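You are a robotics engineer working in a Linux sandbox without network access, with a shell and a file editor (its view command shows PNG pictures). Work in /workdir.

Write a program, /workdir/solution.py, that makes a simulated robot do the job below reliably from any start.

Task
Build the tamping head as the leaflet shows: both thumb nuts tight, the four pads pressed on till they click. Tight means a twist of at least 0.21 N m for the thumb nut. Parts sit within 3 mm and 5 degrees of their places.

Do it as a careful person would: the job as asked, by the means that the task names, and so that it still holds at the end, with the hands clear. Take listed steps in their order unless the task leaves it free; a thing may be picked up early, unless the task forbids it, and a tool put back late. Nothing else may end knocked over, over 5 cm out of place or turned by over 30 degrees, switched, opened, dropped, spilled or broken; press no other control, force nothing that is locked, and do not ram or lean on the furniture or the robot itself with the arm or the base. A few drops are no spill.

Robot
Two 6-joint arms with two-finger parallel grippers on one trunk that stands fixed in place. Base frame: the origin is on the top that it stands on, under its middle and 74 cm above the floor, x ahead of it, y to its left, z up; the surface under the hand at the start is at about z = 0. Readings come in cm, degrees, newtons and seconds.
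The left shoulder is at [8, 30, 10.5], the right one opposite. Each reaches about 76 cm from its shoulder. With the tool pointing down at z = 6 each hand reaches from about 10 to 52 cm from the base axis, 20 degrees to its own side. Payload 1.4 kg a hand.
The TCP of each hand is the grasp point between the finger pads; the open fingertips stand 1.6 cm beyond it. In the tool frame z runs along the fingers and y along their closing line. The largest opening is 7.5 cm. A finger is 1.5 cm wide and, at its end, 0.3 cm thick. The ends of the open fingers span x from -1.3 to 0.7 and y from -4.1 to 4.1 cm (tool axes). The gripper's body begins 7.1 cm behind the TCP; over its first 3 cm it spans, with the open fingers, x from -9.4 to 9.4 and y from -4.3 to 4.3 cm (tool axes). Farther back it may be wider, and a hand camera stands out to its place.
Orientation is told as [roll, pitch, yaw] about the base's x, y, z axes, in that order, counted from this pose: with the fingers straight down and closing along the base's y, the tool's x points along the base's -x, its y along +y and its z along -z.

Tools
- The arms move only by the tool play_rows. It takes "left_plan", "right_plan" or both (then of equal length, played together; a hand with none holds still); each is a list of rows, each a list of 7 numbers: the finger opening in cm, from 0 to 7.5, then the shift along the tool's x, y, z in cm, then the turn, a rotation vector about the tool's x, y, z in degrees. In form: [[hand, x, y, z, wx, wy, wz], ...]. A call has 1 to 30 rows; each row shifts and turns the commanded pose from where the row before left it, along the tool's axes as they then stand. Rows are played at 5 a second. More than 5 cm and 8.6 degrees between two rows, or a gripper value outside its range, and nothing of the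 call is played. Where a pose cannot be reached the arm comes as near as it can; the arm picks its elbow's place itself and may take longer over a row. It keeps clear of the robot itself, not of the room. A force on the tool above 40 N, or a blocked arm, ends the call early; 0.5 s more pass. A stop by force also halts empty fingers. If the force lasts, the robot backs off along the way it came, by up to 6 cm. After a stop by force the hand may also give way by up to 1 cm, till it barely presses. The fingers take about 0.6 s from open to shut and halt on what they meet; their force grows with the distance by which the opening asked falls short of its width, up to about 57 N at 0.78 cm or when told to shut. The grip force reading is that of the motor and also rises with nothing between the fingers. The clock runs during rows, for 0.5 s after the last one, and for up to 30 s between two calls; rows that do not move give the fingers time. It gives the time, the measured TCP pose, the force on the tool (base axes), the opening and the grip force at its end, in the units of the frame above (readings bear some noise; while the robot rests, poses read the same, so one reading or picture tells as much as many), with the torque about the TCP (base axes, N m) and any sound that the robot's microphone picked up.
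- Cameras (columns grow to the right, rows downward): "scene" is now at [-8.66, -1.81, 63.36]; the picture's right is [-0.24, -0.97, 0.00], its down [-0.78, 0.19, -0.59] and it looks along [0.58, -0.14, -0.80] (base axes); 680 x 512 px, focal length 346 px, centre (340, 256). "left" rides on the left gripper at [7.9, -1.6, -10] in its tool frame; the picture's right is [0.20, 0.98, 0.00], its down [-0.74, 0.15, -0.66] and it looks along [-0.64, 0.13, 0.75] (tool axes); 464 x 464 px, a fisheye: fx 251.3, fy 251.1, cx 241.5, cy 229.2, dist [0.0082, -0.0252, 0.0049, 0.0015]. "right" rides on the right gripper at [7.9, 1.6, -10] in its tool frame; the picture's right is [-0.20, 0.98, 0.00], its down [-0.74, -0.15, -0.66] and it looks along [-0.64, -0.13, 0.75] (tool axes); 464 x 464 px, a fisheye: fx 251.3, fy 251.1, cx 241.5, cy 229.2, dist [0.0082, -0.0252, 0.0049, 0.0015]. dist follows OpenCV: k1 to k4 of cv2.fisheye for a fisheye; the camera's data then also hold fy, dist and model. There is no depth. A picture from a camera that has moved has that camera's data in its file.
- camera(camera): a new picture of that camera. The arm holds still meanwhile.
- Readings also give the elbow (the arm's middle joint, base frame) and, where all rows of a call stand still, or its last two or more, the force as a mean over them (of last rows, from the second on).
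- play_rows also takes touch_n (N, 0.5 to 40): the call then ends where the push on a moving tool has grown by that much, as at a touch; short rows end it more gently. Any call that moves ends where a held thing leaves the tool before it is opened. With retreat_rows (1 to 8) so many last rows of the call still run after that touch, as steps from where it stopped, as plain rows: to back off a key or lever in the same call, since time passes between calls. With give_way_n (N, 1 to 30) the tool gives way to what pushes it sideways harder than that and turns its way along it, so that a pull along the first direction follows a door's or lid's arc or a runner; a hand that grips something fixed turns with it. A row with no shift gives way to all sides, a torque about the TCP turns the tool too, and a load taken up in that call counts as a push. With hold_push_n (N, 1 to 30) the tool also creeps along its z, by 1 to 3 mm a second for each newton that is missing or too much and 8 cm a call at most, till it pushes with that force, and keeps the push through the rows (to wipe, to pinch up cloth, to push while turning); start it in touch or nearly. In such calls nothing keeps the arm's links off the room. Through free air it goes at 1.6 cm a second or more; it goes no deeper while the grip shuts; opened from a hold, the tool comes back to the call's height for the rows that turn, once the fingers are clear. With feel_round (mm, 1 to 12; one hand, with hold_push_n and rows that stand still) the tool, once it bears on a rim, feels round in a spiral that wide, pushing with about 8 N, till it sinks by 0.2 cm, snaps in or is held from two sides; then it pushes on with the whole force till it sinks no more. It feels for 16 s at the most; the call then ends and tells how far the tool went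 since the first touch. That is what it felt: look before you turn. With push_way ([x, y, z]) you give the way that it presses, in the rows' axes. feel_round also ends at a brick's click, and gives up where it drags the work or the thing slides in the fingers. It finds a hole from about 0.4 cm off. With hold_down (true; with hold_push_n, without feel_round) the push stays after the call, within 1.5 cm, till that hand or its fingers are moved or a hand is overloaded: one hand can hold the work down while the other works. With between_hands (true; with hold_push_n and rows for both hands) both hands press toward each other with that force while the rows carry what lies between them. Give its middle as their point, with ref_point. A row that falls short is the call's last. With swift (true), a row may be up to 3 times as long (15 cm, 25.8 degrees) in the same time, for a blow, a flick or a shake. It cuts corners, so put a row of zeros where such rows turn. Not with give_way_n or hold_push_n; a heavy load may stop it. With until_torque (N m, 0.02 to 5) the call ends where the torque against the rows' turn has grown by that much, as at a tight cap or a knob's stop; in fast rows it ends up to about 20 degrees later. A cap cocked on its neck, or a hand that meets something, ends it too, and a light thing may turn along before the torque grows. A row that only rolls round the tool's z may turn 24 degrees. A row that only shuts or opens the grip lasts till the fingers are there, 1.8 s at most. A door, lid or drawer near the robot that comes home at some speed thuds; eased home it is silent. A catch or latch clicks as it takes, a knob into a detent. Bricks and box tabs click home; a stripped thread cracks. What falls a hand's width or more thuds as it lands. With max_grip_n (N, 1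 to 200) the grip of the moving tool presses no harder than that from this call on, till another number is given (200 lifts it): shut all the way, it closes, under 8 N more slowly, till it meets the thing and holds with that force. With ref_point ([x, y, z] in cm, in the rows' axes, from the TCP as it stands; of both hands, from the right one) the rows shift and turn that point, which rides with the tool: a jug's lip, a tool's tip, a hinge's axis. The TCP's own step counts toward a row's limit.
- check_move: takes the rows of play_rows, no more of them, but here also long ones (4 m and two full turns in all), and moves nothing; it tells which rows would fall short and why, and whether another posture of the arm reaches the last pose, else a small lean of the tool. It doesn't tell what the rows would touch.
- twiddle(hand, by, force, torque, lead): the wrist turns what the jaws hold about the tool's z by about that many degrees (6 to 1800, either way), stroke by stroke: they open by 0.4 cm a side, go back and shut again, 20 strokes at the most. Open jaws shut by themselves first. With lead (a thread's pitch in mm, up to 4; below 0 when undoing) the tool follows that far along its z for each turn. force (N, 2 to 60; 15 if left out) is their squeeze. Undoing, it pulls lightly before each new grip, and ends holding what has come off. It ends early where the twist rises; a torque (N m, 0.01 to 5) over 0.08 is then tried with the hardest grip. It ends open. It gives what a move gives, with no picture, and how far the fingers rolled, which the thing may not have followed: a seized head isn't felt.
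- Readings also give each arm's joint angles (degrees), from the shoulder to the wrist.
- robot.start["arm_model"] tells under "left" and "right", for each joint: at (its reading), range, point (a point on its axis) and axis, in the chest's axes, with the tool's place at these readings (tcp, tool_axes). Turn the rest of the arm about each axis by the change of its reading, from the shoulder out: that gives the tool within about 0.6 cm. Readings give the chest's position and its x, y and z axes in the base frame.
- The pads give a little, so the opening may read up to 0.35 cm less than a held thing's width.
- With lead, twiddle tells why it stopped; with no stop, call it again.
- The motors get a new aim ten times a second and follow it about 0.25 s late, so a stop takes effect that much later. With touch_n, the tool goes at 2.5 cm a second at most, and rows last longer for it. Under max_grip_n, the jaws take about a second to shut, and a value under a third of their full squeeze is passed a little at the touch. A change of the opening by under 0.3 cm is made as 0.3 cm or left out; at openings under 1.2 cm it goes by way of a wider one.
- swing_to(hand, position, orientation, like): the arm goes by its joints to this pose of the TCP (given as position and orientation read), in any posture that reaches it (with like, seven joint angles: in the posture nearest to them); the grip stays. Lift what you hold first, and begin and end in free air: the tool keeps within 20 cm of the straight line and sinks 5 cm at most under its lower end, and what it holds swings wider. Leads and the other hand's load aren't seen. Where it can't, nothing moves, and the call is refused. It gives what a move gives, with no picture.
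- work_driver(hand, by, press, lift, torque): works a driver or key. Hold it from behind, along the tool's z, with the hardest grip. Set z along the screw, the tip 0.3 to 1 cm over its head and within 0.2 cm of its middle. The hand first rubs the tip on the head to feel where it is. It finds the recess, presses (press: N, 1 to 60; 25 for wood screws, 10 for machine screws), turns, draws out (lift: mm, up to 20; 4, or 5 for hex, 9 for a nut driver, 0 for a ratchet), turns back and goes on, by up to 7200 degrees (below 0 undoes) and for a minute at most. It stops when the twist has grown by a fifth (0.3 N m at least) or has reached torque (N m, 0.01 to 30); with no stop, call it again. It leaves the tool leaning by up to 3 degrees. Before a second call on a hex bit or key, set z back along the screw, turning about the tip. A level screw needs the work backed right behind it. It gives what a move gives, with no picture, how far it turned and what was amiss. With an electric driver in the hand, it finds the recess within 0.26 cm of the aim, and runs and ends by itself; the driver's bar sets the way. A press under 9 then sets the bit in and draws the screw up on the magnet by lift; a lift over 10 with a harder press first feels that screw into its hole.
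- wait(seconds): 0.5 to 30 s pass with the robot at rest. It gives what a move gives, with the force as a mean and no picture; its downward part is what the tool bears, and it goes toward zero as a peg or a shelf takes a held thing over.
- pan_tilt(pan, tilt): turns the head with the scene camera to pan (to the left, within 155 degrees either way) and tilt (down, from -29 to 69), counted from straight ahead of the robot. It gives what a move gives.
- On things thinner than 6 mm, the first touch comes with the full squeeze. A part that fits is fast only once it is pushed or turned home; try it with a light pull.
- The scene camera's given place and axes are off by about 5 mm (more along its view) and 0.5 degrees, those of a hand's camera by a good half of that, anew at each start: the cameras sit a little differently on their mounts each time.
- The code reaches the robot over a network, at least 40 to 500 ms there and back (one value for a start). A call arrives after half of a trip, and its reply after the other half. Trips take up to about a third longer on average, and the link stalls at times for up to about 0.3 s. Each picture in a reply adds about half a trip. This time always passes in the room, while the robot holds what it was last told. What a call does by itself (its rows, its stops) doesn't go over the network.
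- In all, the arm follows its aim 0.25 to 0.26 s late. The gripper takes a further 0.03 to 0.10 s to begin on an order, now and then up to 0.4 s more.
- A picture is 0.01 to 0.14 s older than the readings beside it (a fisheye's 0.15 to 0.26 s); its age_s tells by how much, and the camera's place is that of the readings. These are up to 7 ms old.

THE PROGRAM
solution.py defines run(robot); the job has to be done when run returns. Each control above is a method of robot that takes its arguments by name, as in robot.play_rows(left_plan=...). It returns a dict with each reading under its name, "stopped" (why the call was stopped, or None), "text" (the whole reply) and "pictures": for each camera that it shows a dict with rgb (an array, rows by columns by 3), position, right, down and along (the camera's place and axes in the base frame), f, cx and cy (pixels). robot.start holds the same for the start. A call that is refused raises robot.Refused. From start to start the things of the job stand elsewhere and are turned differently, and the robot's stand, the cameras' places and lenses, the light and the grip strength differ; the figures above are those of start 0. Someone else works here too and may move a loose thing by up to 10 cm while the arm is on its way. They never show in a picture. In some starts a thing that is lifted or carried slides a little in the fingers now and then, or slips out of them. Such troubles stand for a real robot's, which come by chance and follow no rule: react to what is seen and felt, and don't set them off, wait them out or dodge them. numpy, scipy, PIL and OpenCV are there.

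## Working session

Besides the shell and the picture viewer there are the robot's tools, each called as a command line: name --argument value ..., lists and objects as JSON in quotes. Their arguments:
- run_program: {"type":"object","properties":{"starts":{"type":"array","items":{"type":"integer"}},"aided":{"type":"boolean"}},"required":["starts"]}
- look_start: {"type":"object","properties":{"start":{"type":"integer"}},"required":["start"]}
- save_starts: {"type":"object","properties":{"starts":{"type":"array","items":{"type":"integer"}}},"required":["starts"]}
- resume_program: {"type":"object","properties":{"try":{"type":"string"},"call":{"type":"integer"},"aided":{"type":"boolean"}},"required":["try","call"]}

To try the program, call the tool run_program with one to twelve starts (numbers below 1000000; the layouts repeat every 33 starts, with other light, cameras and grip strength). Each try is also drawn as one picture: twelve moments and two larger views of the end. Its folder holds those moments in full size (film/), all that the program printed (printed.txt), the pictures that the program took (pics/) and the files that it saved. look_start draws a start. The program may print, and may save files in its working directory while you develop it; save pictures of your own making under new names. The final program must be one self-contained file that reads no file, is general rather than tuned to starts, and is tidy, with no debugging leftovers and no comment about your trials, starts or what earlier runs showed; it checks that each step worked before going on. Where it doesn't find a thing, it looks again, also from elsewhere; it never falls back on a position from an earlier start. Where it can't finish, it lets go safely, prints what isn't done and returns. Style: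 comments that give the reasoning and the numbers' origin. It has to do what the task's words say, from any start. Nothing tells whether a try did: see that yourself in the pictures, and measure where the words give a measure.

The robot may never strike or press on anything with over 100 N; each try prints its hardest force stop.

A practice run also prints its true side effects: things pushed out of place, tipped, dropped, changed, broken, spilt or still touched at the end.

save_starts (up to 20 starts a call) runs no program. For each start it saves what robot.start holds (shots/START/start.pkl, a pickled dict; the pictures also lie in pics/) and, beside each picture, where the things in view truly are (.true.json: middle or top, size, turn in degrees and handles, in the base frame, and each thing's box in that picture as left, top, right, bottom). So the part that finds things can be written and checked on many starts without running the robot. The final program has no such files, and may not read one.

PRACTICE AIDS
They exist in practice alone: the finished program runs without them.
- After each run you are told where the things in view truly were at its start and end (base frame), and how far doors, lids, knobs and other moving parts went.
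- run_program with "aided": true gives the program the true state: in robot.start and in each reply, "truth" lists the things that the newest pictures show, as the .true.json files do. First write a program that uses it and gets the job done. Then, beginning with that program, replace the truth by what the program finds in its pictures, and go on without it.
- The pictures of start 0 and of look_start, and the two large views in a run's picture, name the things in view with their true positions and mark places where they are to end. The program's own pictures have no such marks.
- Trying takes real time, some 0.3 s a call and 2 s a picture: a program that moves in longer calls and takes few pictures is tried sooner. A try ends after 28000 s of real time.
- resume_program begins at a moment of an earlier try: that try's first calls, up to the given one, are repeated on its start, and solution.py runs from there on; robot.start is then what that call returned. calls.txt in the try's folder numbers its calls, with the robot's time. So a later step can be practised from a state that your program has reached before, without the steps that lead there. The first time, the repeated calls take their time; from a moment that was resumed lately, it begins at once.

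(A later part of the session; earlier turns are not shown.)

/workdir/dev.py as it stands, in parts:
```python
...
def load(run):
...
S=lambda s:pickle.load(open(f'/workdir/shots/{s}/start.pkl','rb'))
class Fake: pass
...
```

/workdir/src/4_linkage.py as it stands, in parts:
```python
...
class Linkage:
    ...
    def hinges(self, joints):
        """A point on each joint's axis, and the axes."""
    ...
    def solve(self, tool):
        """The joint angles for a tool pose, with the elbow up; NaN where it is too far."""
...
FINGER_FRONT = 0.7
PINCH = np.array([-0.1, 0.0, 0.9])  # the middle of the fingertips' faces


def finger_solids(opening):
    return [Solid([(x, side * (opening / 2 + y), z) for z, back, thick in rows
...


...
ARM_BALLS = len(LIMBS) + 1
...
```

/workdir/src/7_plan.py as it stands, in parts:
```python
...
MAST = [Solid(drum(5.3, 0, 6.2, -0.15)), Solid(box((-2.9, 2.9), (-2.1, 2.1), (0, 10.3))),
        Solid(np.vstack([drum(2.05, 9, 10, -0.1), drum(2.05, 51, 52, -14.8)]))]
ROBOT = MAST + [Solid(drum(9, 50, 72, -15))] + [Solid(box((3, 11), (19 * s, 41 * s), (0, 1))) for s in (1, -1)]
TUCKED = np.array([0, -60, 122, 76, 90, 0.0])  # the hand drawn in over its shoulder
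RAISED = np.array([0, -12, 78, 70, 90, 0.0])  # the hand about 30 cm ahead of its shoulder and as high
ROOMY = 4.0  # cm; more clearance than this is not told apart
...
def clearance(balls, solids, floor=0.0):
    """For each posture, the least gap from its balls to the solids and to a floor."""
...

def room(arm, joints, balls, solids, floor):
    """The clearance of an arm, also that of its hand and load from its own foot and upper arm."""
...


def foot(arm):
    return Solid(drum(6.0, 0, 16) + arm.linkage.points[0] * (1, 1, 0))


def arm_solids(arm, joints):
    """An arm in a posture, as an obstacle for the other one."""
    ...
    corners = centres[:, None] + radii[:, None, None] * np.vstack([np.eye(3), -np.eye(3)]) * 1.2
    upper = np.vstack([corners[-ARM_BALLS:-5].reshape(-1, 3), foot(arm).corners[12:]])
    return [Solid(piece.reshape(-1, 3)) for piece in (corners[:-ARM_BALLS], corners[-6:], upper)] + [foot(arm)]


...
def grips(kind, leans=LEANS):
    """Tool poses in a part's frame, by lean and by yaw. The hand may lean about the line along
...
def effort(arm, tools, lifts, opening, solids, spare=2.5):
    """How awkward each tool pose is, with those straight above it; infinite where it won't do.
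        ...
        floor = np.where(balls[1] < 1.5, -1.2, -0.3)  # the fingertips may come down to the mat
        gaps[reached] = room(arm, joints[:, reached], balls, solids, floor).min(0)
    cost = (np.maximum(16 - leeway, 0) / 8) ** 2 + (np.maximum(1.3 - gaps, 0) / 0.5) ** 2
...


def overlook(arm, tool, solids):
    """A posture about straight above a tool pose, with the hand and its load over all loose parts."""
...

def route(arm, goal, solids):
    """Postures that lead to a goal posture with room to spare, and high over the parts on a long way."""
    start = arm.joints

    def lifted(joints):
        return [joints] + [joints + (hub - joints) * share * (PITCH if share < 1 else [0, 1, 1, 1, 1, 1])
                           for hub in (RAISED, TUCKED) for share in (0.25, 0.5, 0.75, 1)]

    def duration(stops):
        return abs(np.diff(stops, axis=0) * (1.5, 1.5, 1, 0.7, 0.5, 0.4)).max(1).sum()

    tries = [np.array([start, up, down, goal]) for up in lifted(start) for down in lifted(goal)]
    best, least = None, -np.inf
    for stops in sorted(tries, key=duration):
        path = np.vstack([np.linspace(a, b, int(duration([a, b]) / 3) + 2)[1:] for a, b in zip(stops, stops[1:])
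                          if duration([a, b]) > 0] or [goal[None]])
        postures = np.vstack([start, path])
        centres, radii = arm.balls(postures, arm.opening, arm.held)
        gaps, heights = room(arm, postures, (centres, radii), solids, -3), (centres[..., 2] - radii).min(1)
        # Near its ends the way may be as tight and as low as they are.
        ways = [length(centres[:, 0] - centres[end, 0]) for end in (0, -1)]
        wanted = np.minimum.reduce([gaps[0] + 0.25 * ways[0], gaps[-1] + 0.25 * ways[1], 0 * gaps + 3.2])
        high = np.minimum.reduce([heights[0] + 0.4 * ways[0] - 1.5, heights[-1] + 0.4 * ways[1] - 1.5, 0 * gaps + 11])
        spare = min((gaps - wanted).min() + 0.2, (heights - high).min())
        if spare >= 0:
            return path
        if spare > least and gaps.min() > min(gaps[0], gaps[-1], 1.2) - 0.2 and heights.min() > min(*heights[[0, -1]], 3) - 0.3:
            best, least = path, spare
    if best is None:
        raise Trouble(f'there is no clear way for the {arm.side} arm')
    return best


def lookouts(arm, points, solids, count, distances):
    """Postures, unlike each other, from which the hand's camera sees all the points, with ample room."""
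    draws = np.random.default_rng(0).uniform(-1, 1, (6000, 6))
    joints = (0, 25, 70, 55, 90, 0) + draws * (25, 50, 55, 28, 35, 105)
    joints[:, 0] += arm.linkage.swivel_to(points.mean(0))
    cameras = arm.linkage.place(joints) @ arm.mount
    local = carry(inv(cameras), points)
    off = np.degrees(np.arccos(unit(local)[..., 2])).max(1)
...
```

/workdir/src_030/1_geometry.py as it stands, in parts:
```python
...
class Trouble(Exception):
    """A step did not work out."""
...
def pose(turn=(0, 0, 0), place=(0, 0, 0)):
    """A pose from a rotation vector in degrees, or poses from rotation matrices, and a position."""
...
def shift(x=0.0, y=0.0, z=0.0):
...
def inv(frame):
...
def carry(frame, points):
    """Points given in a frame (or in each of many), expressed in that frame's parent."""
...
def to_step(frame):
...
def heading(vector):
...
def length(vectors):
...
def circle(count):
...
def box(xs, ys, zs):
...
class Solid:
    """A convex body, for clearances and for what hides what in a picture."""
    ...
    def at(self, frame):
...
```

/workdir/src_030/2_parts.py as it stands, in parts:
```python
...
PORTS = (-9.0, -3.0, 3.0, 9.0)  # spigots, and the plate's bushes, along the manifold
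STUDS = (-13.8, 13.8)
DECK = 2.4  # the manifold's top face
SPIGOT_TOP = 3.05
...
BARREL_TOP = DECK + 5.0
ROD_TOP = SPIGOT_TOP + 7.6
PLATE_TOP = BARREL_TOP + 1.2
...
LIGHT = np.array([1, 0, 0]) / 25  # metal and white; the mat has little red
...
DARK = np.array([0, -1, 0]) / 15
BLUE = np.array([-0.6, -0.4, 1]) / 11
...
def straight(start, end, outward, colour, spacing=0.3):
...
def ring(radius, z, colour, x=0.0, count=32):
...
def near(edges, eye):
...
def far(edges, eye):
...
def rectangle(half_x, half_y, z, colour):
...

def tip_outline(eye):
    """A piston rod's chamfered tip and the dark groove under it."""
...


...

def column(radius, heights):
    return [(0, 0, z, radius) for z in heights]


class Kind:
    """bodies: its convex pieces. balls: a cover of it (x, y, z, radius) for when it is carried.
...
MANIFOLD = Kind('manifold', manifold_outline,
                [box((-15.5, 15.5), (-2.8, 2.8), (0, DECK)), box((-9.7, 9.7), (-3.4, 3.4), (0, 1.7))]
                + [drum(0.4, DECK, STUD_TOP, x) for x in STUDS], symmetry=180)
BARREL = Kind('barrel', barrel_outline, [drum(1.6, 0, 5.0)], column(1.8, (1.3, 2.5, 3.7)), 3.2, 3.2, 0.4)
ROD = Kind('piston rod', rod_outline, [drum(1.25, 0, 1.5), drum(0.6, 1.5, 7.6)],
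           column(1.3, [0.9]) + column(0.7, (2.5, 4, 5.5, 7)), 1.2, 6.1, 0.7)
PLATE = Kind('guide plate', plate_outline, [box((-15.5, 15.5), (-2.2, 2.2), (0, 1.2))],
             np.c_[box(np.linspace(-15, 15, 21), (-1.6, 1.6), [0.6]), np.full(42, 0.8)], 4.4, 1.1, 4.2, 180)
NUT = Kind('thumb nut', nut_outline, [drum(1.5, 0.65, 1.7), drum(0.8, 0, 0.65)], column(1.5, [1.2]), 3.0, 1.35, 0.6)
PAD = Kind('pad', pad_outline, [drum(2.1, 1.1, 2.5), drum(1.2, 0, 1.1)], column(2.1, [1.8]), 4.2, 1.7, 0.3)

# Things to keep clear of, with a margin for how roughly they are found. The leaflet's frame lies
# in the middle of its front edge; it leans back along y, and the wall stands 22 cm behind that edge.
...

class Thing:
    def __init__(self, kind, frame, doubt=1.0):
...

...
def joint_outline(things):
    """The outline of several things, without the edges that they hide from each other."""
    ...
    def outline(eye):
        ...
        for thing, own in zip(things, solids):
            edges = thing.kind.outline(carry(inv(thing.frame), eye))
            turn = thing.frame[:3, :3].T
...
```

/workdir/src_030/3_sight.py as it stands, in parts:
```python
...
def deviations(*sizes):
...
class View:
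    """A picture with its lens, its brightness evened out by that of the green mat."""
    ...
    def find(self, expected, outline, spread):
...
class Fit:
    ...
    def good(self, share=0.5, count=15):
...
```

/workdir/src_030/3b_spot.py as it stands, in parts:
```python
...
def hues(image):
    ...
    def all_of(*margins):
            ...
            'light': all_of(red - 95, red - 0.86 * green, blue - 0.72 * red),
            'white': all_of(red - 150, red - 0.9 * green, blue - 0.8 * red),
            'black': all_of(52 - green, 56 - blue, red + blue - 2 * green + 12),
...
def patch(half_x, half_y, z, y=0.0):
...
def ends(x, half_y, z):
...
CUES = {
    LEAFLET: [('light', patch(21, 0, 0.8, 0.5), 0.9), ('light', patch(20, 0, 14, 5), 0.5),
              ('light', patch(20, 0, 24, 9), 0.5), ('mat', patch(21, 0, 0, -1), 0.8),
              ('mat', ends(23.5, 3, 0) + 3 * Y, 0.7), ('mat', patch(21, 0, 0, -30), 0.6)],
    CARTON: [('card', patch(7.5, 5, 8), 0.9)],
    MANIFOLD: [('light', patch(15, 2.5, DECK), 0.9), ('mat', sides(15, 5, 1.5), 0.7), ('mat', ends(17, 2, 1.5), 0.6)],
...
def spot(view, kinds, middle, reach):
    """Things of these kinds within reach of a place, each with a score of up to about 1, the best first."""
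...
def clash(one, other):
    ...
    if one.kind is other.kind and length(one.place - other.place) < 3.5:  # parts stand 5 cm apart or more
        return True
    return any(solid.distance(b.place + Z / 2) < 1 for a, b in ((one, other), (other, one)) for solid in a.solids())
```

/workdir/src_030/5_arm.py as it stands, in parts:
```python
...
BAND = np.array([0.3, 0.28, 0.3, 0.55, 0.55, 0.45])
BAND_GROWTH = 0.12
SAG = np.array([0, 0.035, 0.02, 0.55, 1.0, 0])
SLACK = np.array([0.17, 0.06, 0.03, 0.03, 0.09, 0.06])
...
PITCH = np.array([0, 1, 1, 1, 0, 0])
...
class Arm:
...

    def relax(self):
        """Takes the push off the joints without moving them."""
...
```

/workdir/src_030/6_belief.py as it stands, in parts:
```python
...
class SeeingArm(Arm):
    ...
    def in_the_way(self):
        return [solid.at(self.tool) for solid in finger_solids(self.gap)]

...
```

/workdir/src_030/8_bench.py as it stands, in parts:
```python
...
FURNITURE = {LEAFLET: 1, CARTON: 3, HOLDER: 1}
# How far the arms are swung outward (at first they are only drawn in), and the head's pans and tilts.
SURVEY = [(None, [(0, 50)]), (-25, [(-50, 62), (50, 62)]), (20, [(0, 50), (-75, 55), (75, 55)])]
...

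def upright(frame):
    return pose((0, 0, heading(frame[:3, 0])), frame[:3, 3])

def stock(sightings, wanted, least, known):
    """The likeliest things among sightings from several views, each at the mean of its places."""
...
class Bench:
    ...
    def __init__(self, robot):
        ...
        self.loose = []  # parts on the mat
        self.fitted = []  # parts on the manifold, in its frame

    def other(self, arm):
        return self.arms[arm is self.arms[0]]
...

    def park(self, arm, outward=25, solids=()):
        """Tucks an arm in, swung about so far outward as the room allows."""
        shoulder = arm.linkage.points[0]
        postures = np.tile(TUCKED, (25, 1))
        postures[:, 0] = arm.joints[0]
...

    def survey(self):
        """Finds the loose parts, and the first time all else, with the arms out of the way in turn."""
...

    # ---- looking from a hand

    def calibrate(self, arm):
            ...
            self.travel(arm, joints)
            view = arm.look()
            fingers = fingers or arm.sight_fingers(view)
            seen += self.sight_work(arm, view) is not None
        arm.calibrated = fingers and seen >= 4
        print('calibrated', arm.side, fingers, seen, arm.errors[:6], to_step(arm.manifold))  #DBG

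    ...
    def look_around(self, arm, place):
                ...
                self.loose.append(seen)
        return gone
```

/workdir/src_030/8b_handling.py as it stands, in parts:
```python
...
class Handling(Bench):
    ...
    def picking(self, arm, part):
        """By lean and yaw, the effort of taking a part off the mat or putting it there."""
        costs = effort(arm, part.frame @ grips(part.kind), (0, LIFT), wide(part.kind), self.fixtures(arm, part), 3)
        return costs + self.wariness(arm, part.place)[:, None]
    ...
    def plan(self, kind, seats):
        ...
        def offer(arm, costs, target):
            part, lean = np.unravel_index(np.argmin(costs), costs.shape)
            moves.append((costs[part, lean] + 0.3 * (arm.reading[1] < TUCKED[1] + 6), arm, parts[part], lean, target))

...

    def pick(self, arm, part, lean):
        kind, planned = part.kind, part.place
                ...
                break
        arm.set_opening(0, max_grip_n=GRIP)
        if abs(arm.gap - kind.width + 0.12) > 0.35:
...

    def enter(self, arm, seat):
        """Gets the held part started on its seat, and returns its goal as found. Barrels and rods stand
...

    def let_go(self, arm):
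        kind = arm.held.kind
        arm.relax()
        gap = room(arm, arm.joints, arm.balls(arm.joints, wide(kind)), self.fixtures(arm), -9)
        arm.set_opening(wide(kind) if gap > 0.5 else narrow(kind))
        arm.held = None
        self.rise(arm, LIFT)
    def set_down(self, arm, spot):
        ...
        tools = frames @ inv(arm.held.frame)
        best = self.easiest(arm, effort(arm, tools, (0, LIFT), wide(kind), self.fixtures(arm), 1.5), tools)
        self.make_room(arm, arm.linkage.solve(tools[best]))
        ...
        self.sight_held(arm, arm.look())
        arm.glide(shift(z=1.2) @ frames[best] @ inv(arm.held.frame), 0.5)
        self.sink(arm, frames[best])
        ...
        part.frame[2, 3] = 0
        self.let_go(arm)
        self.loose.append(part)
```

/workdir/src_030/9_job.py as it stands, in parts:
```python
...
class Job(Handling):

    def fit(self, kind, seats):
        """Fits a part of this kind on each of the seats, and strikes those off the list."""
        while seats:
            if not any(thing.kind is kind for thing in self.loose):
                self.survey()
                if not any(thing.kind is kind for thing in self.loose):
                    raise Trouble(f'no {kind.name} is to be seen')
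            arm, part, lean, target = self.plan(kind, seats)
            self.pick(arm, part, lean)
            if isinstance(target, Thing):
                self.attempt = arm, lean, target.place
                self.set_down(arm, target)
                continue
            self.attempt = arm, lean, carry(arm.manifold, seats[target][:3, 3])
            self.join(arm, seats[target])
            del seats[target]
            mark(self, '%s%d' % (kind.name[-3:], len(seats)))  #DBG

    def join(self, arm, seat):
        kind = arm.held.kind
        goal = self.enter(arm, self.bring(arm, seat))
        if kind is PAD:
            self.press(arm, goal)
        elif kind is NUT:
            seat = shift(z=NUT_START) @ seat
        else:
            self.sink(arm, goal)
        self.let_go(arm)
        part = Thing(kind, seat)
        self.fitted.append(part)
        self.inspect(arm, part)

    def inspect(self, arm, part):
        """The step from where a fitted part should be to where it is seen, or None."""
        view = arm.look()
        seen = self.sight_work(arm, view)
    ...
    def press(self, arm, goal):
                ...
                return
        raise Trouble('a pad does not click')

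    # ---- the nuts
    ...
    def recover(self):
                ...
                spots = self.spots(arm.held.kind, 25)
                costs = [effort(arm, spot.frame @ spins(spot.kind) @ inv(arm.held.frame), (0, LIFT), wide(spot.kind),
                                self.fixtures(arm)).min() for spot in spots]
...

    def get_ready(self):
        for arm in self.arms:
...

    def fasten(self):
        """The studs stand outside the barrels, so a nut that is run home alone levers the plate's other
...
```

```bash
cd /workdir && cat > patch.py <<'E'
def sub(p,*pairs):
    p='/workdir/src/'+p;s=open(p).read()
    for a,b in zip(pairs[::2],pairs[1::2]):
        if isinstance(a,tuple):
            i=s.index(a[0]);j=s.index(a[1],i+1) if a[1] else len(s);s=s[:i]+b+s[j:]
        else:
            assert s.count(a)==1,(p,s.count(a),a);s=s.replace(a,b)
    open(p,'w').write(s)
E
cat > t.py <<'E'
from patch import sub
sub('2_parts.py',
'''def tip_outline(eye):''','''def mouth_outline(eye):
    """Of a barrel on the manifold only the rim is true; the bright metal eats into its other edges."""
    return far(ring(1.6, 5.0, BLUE), eye)


def tip_outline(eye):''',
'''def column(radius''','''def holder_outline(eye):
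    return np.vstack([far(rectangle(9.4, 2.2, 1.6, DARK), eye), near(rectangle(9.4, 2.2, 0.0, DARK), eye)])


def leaflet_outline(eye):
    """The front edge, and the sides as far up as the mat lies behind them."""
    return np.vstack([straight((-20, 0, 0), (20, 0, 0), -Y, LIGHT, 0.5)]
                     + [straight((s * 21, 0.7, 2), (s * 21, 5.5, 10), s * X, LIGHT, 0.5) for s in (1, -1)])


def column(radius''',
("# Things to keep clear of","class Thing"),'''# Things to keep clear of, with a margin for how roughly they are found. The leaflet's frame lies in
# the middle of its front edge; it leans back along y by 30 degrees, and the wall stands 22 cm behind that edge.
HOLDER = Kind('piston holder', holder_outline, [box((-9.7, 9.7), (-2.5, 2.5), (0, 1.8))], symmetry=180)
CARTON = Kind('carton', None, [box((-9.5, 9.5), (-7.5, 7.5), (0, 9))], symmetry=180)
LEAFLET = Kind('leaflet', leaflet_outline,
               [np.vstack([box((-22.5, 22.5), (-1.2, 21), [0]), box((-22.5, 22.5), (14.2, 18), [27.5])]),
                box((-150, 150), (20, 60), (0, 150))], symmetry=360)


''',
"            edges = thing.kind.outline(carry(inv(thing.frame), eye))","            own_outline = mouth_outline if thing.kind is BARREL else thing.kind.outline\n            edges = own_outline(carry(inv(thing.frame), eye))")
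sub('3b_spot.py',
"            'white':","            'paper': all_of(red - 85, red - 0.92 * green, 1.6 * blue - red),\n            'print': np.clip((cv2.blur(green, (9, 9)) - green) / 10, 0, 1),\n            'white':",
("    LEAFLET: [","    CARTON"),'''    LEAFLET: [('paper', patch(20, 0, 1, 0.5), 0.9), ('paper', patch(20, 0, 12, 6.6), 0.6),
              ('paper', patch(20, 0, 22, 12.5), 0.6), ('print', patch(19, 4, 8, 4.3), 0.12),
              ('mat', patch(21, 0, 0, -1), 0.75), ('mat', ends(22.5, 1.5, 1) + Y, 0.7)],
''')
sub('6_belief.py',
"        return [solid.at(self.tool) for solid in finger_solids(self.gap)]","        return [solid.at(self.tool) for solid in finger_solids(self.gap) + [PALM]]")
sub('4_linkage.py',
"def finger_solids(opening):","PALM = Solid(box((-9.4, 0.7), (-6, 6), (-20, -5.8)))\n\n\ndef finger_solids(opening):",
"of the fingertips' faces\n\n\nPALM","of the fingertips' faces\nPALM")
sub('7_plan.py',
"RAISED = ","STOWED = np.array([0, -25, 55, 70, 90, 0.0])  # the hand as high as the head, so that it hides nothing of the mat\nRAISED = ",
("def room(","def foot("),'''def room(arm, joints, balls, solids, floor, opening=WIDE_OPEN):
    """The clearance of an arm, also that of its hand and load from its own foot and upper arm."""
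    centres, radii = balls
    gaps = clearance(balls, solids, floor)
    shoulder, elbow = np.moveaxis(arm.linkage.hinges(joints)[0][..., None, 1:3, :], -2, 0)
    for start, end, radius in (arm.linkage.points[0] * (1, 1, 0), shoulder, 5.5), (shoulder, elbow, 4.5):
        span, offsets = end - start, centres[..., :-ARM_BALLS, :] - start
        share = np.clip((offsets * span).sum(-1) / (span * span).sum(-1), 0, 1)
        gaps = np.minimum(gaps, (length(offsets - share[..., None] * span) - radius - radii[:-ARM_BALLS]).min(-1))
    # The robot judges its distance from the mast by the command, which may lead the joints by 0.5 cm.
    close = clearance(balls, MAST, -9) < ROOMY
    if close.any():
        reading = joints[close] - arm.error(joints[close])
        commanded = clearance(arm.balls(reading + arm.trail(reading, 0), opening), MAST, -9) - 0.5
        gaps = np.array(gaps)
        gaps[close] = np.minimum(gaps[close], np.where(commanded < ROOMY - 1, commanded, ROOMY))
    return gaps


''',
"    upper = np.vstack([corners[-ARM_BALLS:-5]","    upper = np.vstack([corners[-ARM_BALLS:-6]","corners[-6:], upper)]","corners[-7:], upper)]",
"room(arm, joints[:, reached], balls, solids, floor).min(0)","room(arm, joints[:, reached], balls, solids, floor, opening).min(0)",
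("def route(","def lookouts("),'''def route(arm, goal, solids):
    """Postures that lead to a goal posture with room to spare, and high over the parts on a long way."""
    start = arm.joints

    def lifted(joints):
        return [joints] + [joints + (hub - joints) * share * (PITCH if share < 1 else [0, 1, 1, 1, 1, 1])
                           for hub in (RAISED, TUCKED) for share in (0.25, 0.5, 0.75, 1)]

    def duration(stops):
        return abs(np.diff(stops, axis=0) * (1.5, 1.5, 1, 0.7, 0.5, 0.4)).max(1).sum()

    def judge(stops):
        """By how much a way is roomier than wanted, whether it will do at a pinch, and its postures."""
        path = np.vstack([np.linspace(a, b, int(duration([a, b]) / 3) + 2)[1:] for a, b in zip(stops, stops[1:])
                          if duration([a, b]) > 0] or [goal[None]])
        postures = np.vstack([start, path])
        centres, radii = arm.balls(postures, arm.opening, arm.held)
        gaps = room(arm, postures, (centres, radii), solids, -3, arm.opening)
        heights = (centres[..., 2] - radii).min(1)
        # Near its ends the way may be as tight and as low as they are.
        ways = [length(centres[:, 0] - centres[end, 0]) for end in (0, -1)]
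        wanted = np.minimum.reduce([gaps[0] + 0.25 * ways[0], gaps[-1] + 0.25 * ways[1], 0 * gaps + 3.2])
        high = np.minimum.reduce([heights[0] + 0.4 * ways[0] - 1.5, heights[-1] + 0.4 * ways[1] - 1.5, 0 * gaps + 11])
        least = np.minimum.reduce([gaps[0] + 0.06 * ways[0], gaps[-1] + 0.06 * ways[1], 0 * gaps + 1.2]) - 0.2
        will_do = (gaps > least).all() and heights.min() > min(*heights[[0, -1]], 3) - 0.3
        return will_do, min((gaps - wanted).min() + 0.2, (heights - high).min()), path

    best, draws = (False, -np.inf), np.random.default_rng(0)
    tries = [np.array([start, up, down, goal]) for up in lifted(start) for down in lifted(goal)]
    for stops in sorted(tries, key=duration):
        best = max(best, (*judge(stops), stops), key=lambda entry: entry[:2])
        if best[0] and best[1] >= 0:
            return best[2]
    # A tight corner: the best way so far gets a further stop near each end, and its stops are shifted at random.
    stops = np.insert(best[3], [1, 3], 0.7 * best[3][[0, 3]] + 0.3 * best[3][[1, 2]], 0)
    best = (*best[:3], stops)
    for number in range(400):
        stops = best[3].copy()
        stops[draws.integers(1, 5)] += draws.normal(0, (1, 1, 1.5, 1.5, 1.5, 2)) * draws.choice([1.5, 4, 10])
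        stops[1:-1] = np.clip(stops[1:-1], arm.linkage.low + (5, 15, 20, 5, 30, 6), arm.linkage.high - (5, 5, 25, 5, 30, 6))
        best = max(best, (*judge(stops), stops), key=lambda entry: entry[:2])
        if best[0] and (best[1] >= 0 or number > 100):
            return best[2]
    raise Trouble(f'there is no clear way for the {arm.side} arm')


''')
sub('8_bench.py',
("# How far the arms are swung","SURE ="),'''# How far the arms are swung outward (at first they are only drawn up), and the head's pans and tilts.
SURVEY = [(None, [(0, 50), (-45, 60), (45, 60)]), (-20, [(-80, 60), (80, 60)]), (40, [(-30, 45), (30, 45)])]
NOOKS = [(42, 45, 0), (15, 48, 0), (-2, 12, 0), (50, 14, 0), (24, 14, 0)]  # where a hand looks, on its own side
''',
"        self.fitted = []  # parts on the manifold, in its frame\n","        self.fitted = []  # parts on the manifold, in its frame\n        self.mislaid = False  # whether a part has gone from where it was known to be\n",
'''"""Tucks an arm in, swung''','''"""Stows an arm, swung''',"np.tile(TUCKED, (25, 1))","np.tile(STOWED, (25, 1))",
"def park(self, arm, outward=25,","def park(self, arm, outward=15,",
("    def survey(self):","    # ---- looking from a hand"),'''    def head_view(self, pan, tilt):
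        self.robot.pan_tilt(pan=pan, tilt=tilt)
        view = View(self.robot.camera(camera='scene')['pictures']['scene'])
        view.blockers = MAST
        return view

    def survey(self):
        """Finds the loose parts, and the first time all else. Where one is missed, the arms may have hidden it."""
        first, sightings, self.mislaid = self.arms[0].manifold is None, [], False
        kinds = [kind for kind, count in self.lacking().items() if count] + ([MANIFOLD, *FURNITURE] if first else [])
        for outward, looks in SURVEY:
            for arm in self.arms:
                self.park(arm, outward)
            for pan, tilt in looks:
                view = self.head_view(pan, tilt)
                view.blockers = MAST + ([] if first else self.work_solids(self.arms[0]))
                sightings += spot(view, kinds, (35, 0), 65)
            if first:  # the leaflet faces the robot from beyond the parts
                sightings = [(score, thing) for score, thing in sightings
                             if thing.kind is not LEAFLET or inv(thing.frame)[1, 3] < -25]
                self.furniture = stock(sightings, FURNITURE, 0.6, [])
                for manifold in stock(sightings, {MANIFOLD: 1}, SURE, []):
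                    for arm in self.arms:
                        arm.manifold = manifold.frame
            if self.arms[0].manifold is not None:
                known = self.furniture + [Thing(MANIFOLD, self.arms[0].manifold)]
                self.loose = stock(sightings, self.lacking(), SURE if looks is not SURVEY[-1][1] else 0.4, known)
                print('survey', outward, [k.name for k in self.unfound()], [(t.kind.name, *t.place[:2].round().tolist()) for t in self.furniture])  #DBG
                if not self.unfound() and any(thing.kind is LEAFLET for thing in self.furniture):
                    return
        if self.arms[0].manifold is None:
            raise Trouble('the manifold is nowhere to be seen')

    def find_manifold(self):
        """Someone may have moved it by up to 10 cm. Both arms then have to look at it anew."""
        for arm in self.arms:
            self.park(arm)
        was = self.arms[0].manifold
        view = self.head_view(float(heading(was[:3, 3] + 15 * X)), 52)
        fits = [view.find(was, joint_outline(self.work()), deviations(distance, distance, 0.4, 0.5, 0.5, 2 * distance))
                for distance in (1.5, 4.5)]
        best = max(fits, key=lambda fit: fit.share)
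        print('find manifold', to_step(inv(was) @ best.frame), best.share)  #DBG
        for arm in self.arms:
            arm.calibrated = False
            if best.good(0.4):
                arm.manifold = upright(best.frame, 0)

''',
("def upright(frame):","def stock("),'''def upright(frame, z=None):
    return pose((0, 0, heading(frame[:3, 0])), (*frame[:2, 3], frame[2, 3] if z is None else z))


''',
'''        view = arm.look()
        around =''','''        view = arm.look()
        for thing in self.furniture:
            if thing.kind.outline and thing.solids()[0].distance(place) < 10:
                self.refine(arm, view, thing, thing.doubt)
        around =''',
"        return gone\n",'''        return gone

    def search(self, kind):
        """Looks for a part from the head, and failing that from the hands."""
        self.survey()
        for nook, arm in itertools.product(NOOKS, self.arms):
            if any(thing.kind is kind for thing in self.loose):
                return
            place = np.array(nook) * (1, np.sign(arm.linkage.points[0][1]), 1)
            for joints in lookouts(arm, place + 9 * circle(4), self.obstacles(arm), 1, (22, 32)):
                self.travel(arm, joints)
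                self.look_around(arm, place)
            self.park(arm)
        if not any(thing.kind is kind for thing in self.loose):
            raise Trouble(f'no {kind.name} is to be seen')
''')
sub('8b_handling.py',
"wide(part.kind), self.fixtures(arm, part), 3)","narrow(part.kind), self.fixtures(arm, part), 3)",
"0.3 * (arm.reading[1] < TUCKED[1] + 6)","0.3 * (abs(arm.joints - STOWED)[1:].max() < 6)",
("    def pick(self","        arm.set_opening(0, max_grip_n=GRIP)"),'''    def track(self, arm, part, tool):
        """Looks at a part from above a tool pose, to see that it is still about there."""
        place = part.place
        self.travel(arm, overlook(arm, tool, self.obstacles(arm)))
        if part in self.look_around(arm, place):
            self.loose.remove(part)
            self.mislaid = True
            raise Trouble(f'a {part.kind.name} is not where it was')
        if length(part.place - place) > 4:
            raise Trouble(f'a {part.kind.name} has been moved')

    def opening_for(self, arm, kind, joints, without=None):
        """The fingers open wide for a part, unless its neighbours are close."""
        gap = room(arm, joints, arm.balls(joints, wide(kind)), self.fixtures(arm, without), -9, wide(kind))
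        return wide(kind) if gap.min() > 0.7 else narrow(kind)

    def pick(self, arm, part, lean):
        kind = part.kind
        self.attempt = arm, lean, part.place

        def best_grip():
            choice = grips(kind)[lean]
            return choice[self.easiest(arm, self.picking(arm, part)[lean], part.frame @ choice)]

        tool = part.frame @ best_grip()
        self.make_room(arm, arm.linkage.solve(tool))
        arm.opening = wide(kind)
        self.track(arm, part, tool)
        grip = best_grip()
        arm.anchor()
        postures = arm.linkage.solve(np.array([part.frame @ grip, shift(z=LIFT) @ part.frame @ grip]))
        arm.opening = self.opening_for(arm, kind, postures, part)
        self.travel(arm, postures[1])
        span = 10.0 if kind.symmetry else 0.0
        for doubt, within in (part.doubt, 0.3), (0.15, 0.1):
            if not self.refine(arm, arm.look(), part, doubt):
                self.rise(arm, 2.5)
                self.track(arm, part, tool)
                raise Trouble(f'a {kind.name} is not between the fingers')
            arm.settle(part.frame @ grip, PINCH, 1.0, within, span)
        height = part.place[2] + kind.grip  # away from the manifold the arm may misjudge the mat's height by 0.5 cm
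        for _ in range(3):
            arm.lower(PINCH, height)
            if abs(carry(arm.tool, PINCH)[2] - height) < 0.17:
                break
''',
("    def enter(self","    def let_go("),'''    def enter(self, arm, seat, misses):
        """Tries to get the held part started on its seat. Returns its goal as found, or None. Barrels and rods
        stand loose and tip at a push from the side, so it only dips straight down, and lifts to try again."""
        held, entry = arm.held, ENTRY[arm.held.kind]
        span = 7.0 if held.kind.symmetry else 0.0
        seen = self.aim(arm)
        if seen is None:
            self.find_manifold()
            raise Trouble('the manifold is not where it was')
        arm.settle(shift(z=entry) @ seen @ seat @ inv(held.frame), held.place, 0.8, 0.3, span)
        again = None if held.kind is PLATE else self.aim(arm)  # the plate now hides the manifold
        goal = (seen if again is None else again) @ seat
        for _ in range(6):
            offset = likeliest(misses)
            ok = arm.settle(shift(*offset + entry * Z) @ goal @ inv(held.frame), held.place, 0.8, 0.07, span)
            for _ in range(2):  # again if it was friction that stopped the shoulder
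                arm.lower(held.place, goal[2, 3] + entry - 0.9, free=False)
                if self.height(arm, goal) < entry - 0.5 or arm.pressing() > 0.5:
                    break
            self.check_hold(arm)
            landed = (carry(arm.tool, held.place) - goal[:3, 3]) * (1, 1, 0)
            print('  dip', ok, offset[:2], landed[:2], 'z %.2f press %.2f' % (self.height(arm, goal) - entry, arm.pressing()), to_step(inv(goal) @ arm.tool @ held.frame)[3:], self.robot.n)  #DBG
            misses.append(offset)
            if self.height(arm, goal) < entry - 0.45:
                # The plate may have dragged the rods aside, or they may have led it.
                return shift(*((landed + offset) / 2 if held.kind is PLATE else landed)) @ goal
            arm.lower(held.place, goal[2, 3] + entry + 0.9)
        return None

    def sink(self, arm, goal):
        """Lowers the held part onto its goal in short steps, so that a jam meets little force.
        Tells whether it got there."""
        stalls = 0
        while (before := self.height(arm, goal)) > 0.15 and stalls < 2:
            arm.glide(shift(z=max(before - 1.2, -0.35)) @ goal @ inv(arm.held.frame), 0.4, free=False)
            stalls = stalls + 1 if self.height(arm, goal) > before - 0.2 else 0
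            print('  sink', to_step(inv(goal) @ arm.tool @ arm.held.frame))  #DBG
        return self.height(arm, goal) < 0.45

''',
("        gap = room(arm, arm.joints","        arm.held = None"),"        arm.set_opening(self.opening_for(arm, kind, arm.joints[None]))\n",
"effort(arm, tools, (0, LIFT), wide(kind), self.fixtures(arm), 1.5)","effort(arm, tools, (0, LIFT), narrow(kind), self.fixtures(arm), 1.5)",
("        arm.glide(shift(z=1.2) @ frames","        self.let_go(arm)\n        self.loose.append"),'''        arm.glide(shift(z=1.3) @ frames[best] @ inv(arm.held.frame), 0.5)
        while (before := self.height(arm, frames[best])) > -1.2:  # down till the mat bears it
            arm.glide(shift(z=before - 0.8) @ frames[best] @ inv(arm.held.frame), 0.4, free=False)
            print('  down', to_step(inv(frames[best]) @ arm.tool @ arm.held.frame), arm.pressing())  #DBG
            if self.height(arm, frames[best]) > before - 0.25:
                break
        part = Thing(kind, upright(arm.tool @ arm.held.frame, 0), 0.5)
''')
sub('5_arm.py',"    def relax(self):",'''    def pressing(self):
        """By how many degrees the shoulder lags on its way down, beyond what friction explains."""
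        return (self.command - self.reading - self.trail(self.reading, 1))[1]

    def relax(self):''')
sub('9_job.py',
("    def fit(self","    def inspect("),'''    def fit(self, kind, seats):
        """Fits a part of this kind on one of the seats, and strikes that off the list."""
        for _ in range(4):
            if self.mislaid or not any(thing.kind is kind for thing in self.loose):
                self.search(kind)
            self.calibrate_arms()
            arm, part, lean, target = self.plan(kind, seats)
            self.pick(arm, part, lean)
            if not isinstance(target, Thing):
                self.attempt = arm, lean, carry(arm.manifold, seats[target][:3, 3])
                self.join(arm, seats[target])
                del seats[target]
                mark(self, '%s%d' % (kind.name[-3:], len(seats)))  #DBG
                return
            self.attempt = arm, lean, target.place
            self.set_down(arm, target)
        raise Trouble(f'a {kind.name} does not get within reach of its place')

    def join(self, arm, seat):
        kind, misses = arm.held.kind, []
        for _ in range(4):
            goal = self.enter(arm, self.bring(arm, seat), misses)
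            if goal is None:
                continue
            if kind is NUT or (self.press if kind is PAD else self.sink)(arm, goal):
                break
            self.rise(arm, ENTRY[kind] + HOVER - self.height(arm, goal))
        else:
            raise Trouble(f'a {kind.name} does not go home')
        self.let_go(arm)
        part = Thing(kind, shift(z=NUT_START * (kind is NUT)) @ seat)
        self.fitted.append(part)
        self.inspect(arm, part)

''',
'''                return
        raise Trouble('a pad does not click')''','''                return True
        return False''',
"(0, LIFT), wide(spot.kind),","(0, LIFT), narrow(spot.kind),",
("    def get_ready(self):","    def fasten("),'''    def calibrate_arms(self):
        if not any(arm.calibrated for arm in self.arms):
            for arm in self.arms:
                self.calibrate(arm)
        if not any(arm.calibrated for arm in self.arms):
            self.find_manifold()
            raise Trouble("the hands' cameras do not make out the manifold")

    def get_ready(self):
        for arm in self.arms:
            arm.anchor()
        self.survey()
        for arm in self.arms:
            if not arm.calibrated:
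                self.calibrate(arm)
        mark(self, 'ready')  #DBG

    def fit_all(self, kind, xs, z):
        seats = [shift(x, 0, z) for x in xs]
        while seats:
            self.persist(self.fit, kind, seats)

''')
E
python t.py && cat > dry.py <<'E'
"""dry run of the planner on true layouts with a perfect robot: python dry.py 0 1 2"""
from dev import *
import sys,traceback
import dev
G=vars(dev)
G.update(BAND=np.zeros(6),BAND_GROWTH=0,SAG=np.zeros(6),SLACK=np.zeros(6),mark=lambda *a:0,traceback=traceback)
for k in PARTS: k.weight=0
OUT=[];G['print']=lambda *a:OUT.append(' '.join(str(x) for x in a))
FURN=pickle.load(open('furn2.pkl','rb'))
def play(self,commands,**o):
    job=self.job;path=[self.command]
    for c in commands: path+=list(np.linspace(path[-1],np.clip(c,*self.linkage.limits),int(abs(c-path[-1]).max()/2)+2)[1:])
    job.rows+=len(commands);self.command=self.reading=path[-1]
    self.gap=self.opening or (self.held.kind.width if self.held else job.target.width)-.12
    J=np.array(path)+self.errors[:6];ign=job.part if not self.held else None
    if self.opening>0 or self.held:
        solids=[so for t in job.loose if t is not job.part for so in t.solids()]+ROBOT+[so for t in job.furniture for so in t.solids()]+arm_solids(job.other(self),job.other(self).joints)
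        g=clearance(self.balls(J,self.gap,self.held),solids,-9).min()
        if g<-.05: OUT.append('HIT %.2f %s'%(g,[f.name for f in traceback.extract_stack()[-7:-1]]))
    self.reply={'text':'click',self.side+'_wrist_torque':[0,0,.5],self.side+'_contact_force':0};job.robot.n+=1;return True
Arm.play=play;Arm.anchor=lambda s:0
Arm.steady=lambda s,c,free=True,**o:s.play(c)
SeeingArm.look=lambda s:None;SeeingArm.sight_fingers=lambda s,v:True
Bench.sight_work=lambda s,a,v:a.manifold;Bench.refine=lambda *a:True;Bench.look_around=lambda *a:[]
Handling.sight_held=lambda *a:True;Handling.aim=lambda s,a:a.manifold;Job.inspect=lambda *a:np.zeros(6)
_pick=Handling.pick
def pick(s,a,p,l): s.target=p.kind;s.part=p;return _pick(s,a,p,l)
Handling.pick=pick
def survey(s):
    for a in s.arms: s.park(a,None)
    if s.arms[0].manifold is not None: return
    T,F=FURN[s.s];K={k.name:k for k in CUES};s.furniture=[Thing(K[k],f) for k,f in F];T=[Thing(K[k],f) for k,f in T]
    for a in s.arms: a.manifold=[t for t in T if t.kind is MANIFOLD][0].frame
    s.loose=[t for t in T if t.kind is not MANIFOLD]
Bench.survey=survey
def go(s,seed=0):
    OUT.clear();r=Fake();r.start=S(s);r.n=0;job=Job(r);job.s=s;job.rows=0;job.part=None;t=time.time();rng=np.random.default_rng(s+100*seed)
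    for a in job.arms: a.job=job;a.errors[:6]=rng.normal(0,[.6,.6,.8,1.7,1.3,2.3]);a.stated_mount=a.stated_mount
    end='ok'
    try:
        job.persist(job.get_ready)
        if hasattr(job,'clear_ahead'): job.clear_ahead()
        for kind,xs,z in ((BARREL,PORTS,DECK),(ROD,PORTS,SPIGOT_TOP),(PLATE,[0],BARREL_TOP),(NUT,STUDS,PLATE_TOP)): job.fit_all(kind,xs,z)
        job.target=NUT
        for n in job.fitted[-2:]:
            n.frame[2,3]=PLATE_TOP;job.persist(job.tighten,n)
        job.fit_all(PAD,PORTS,ROD_TOP-SOCKET)
        for a in job.arms: job.park(a)
    except Trouble as e: end='FAIL '+str(e)
    open('v/dry%d.txt'%s,'w').write('\n'.join(OUT))
    pl=[l.split() for l in OUT if l.startswith('plan')];co=[float([x for x in l if x[0].isdigit()][0]) for l in pl]
    sys.stdout.write('%d %s plans %d max %.0f strokes %s rows %d %.0fs %s\n'%(s,end,len(pl),max(co+[0]),[l.split()[3] for l in OUT if l.startswith('stroke')],job.rows,time.time()-t,list(dict.fromkeys(l[:55].split(' ~')[0] for l in OUT if l.startswith(('HIT','Trying'))))[:3]));sys.stdout.flush()
    return job
if __name__=='__main__':
    for s in sys.argv[1:]: go(*map(int,s.split(':')))
E
cat > e6.py <<'E'
def main(robot):
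    job=Job(robot)
    for a in job.arms: a.anchor()
    try: job.survey()
    finally: mark(job,'survey')
E
cat > t2.py <<'E'
from dev import *
for run in ['030_start%d'%s for s in (0,1,3,5,6,10,17,21)]+['028_start%d'%s for s in (2,8,9,13,14,22,24)]:
    L=load(run);o=[]
    for n,p in L['scenes'][:4]:
        v=View(p);v.blockers=MAST;f=[(sc,t) for sc,t in spot(v,[LEAFLET],(35,0),65) if inv(t.frame)[1,3]<-25][:2]
        o.append(' '.join('%.2f(%.0f,%.0f,%.0f)'%(sc,*t.place[:2],heading(t.frame[:3,0])) for sc,t in f))
    print(run[9:],' | '.join(o))
E
python t2.py
```

```text
0 1.25(52,-16,-88) 0.89(54,-26,-84) | 1.20(53,-16,-88) 0.89(54,-26,-84) |  | 1.24(52,-16,-88) 0.89(54,-26,-84)
1 1.26(54,-29,-92) 1.19(53,-34,-88) | 1.25(54,-30,-92) 0.82(54,-18,-96) |  | 1.26(54,-29,-92) 1.14(53,-34,-88)
3 1.26(50,-8,-136) 1.15(52,-5,-140) | 1.26(50,-8,-136) 0.53(42,-16,-128) |  | 1.26(49,-7,-136) 1.15(52,-5,-140)
5 1.23(56,0,-92) 1.23(56,1,-92) | 1.20(56,0,-92) 0.65(56,-12,-88) | 1.20(56,1,-92) | 1.23(56,1,-92) 0.88(56,-8,-88)
6 1.26(50,9,-92) 0.93(36,3,-92) | 1.03(50,2,-88) 0.93(36,-5,-92) | 1.24(50,9,-92) 0.93(36,2,-92) | 1.26(50,8,-92) 1.26(50,9,-92)
10 1.26(56,-6,-92) 1.26(56,-6,-92) | 1.24(55,-6,-92) | 1.11(55,-3,-92) | 1.26(56,-6,-92) 1.26(56,-6,-92)
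17 1.26(50,-1,-44) |  | 0.94(46,5,-48) | 1.26(50,-1,-44)
21 1.24(56,8,-92) 1.11(55,-0,-88) | 0.69(56,-8,-88) 0.32(60,-28,-72) | 1.13(54,12,-96) | 1.24(56,8,-92) 1.10(55,-2,-88)Traceback (most recent call last):
  File "/workdir/t2.py", line 5, in <module>
    v=View(p);v.blockers=MAST;f=[(sc,t) for sc,t in spot(v,[LEAFLET],(35,0),65) if inv(t.frame)[1,3]<-25][:2]
  File "/workdir/src/3_sight.py", line 16, in __init__
    self.frame = pose(squared_up([picture['right'], picture['down'], picture['along']]), picture['position'])
                                  ~~~~~~~^^^^^^^^^
TypeError: list indices must be integers or slices, not str
```

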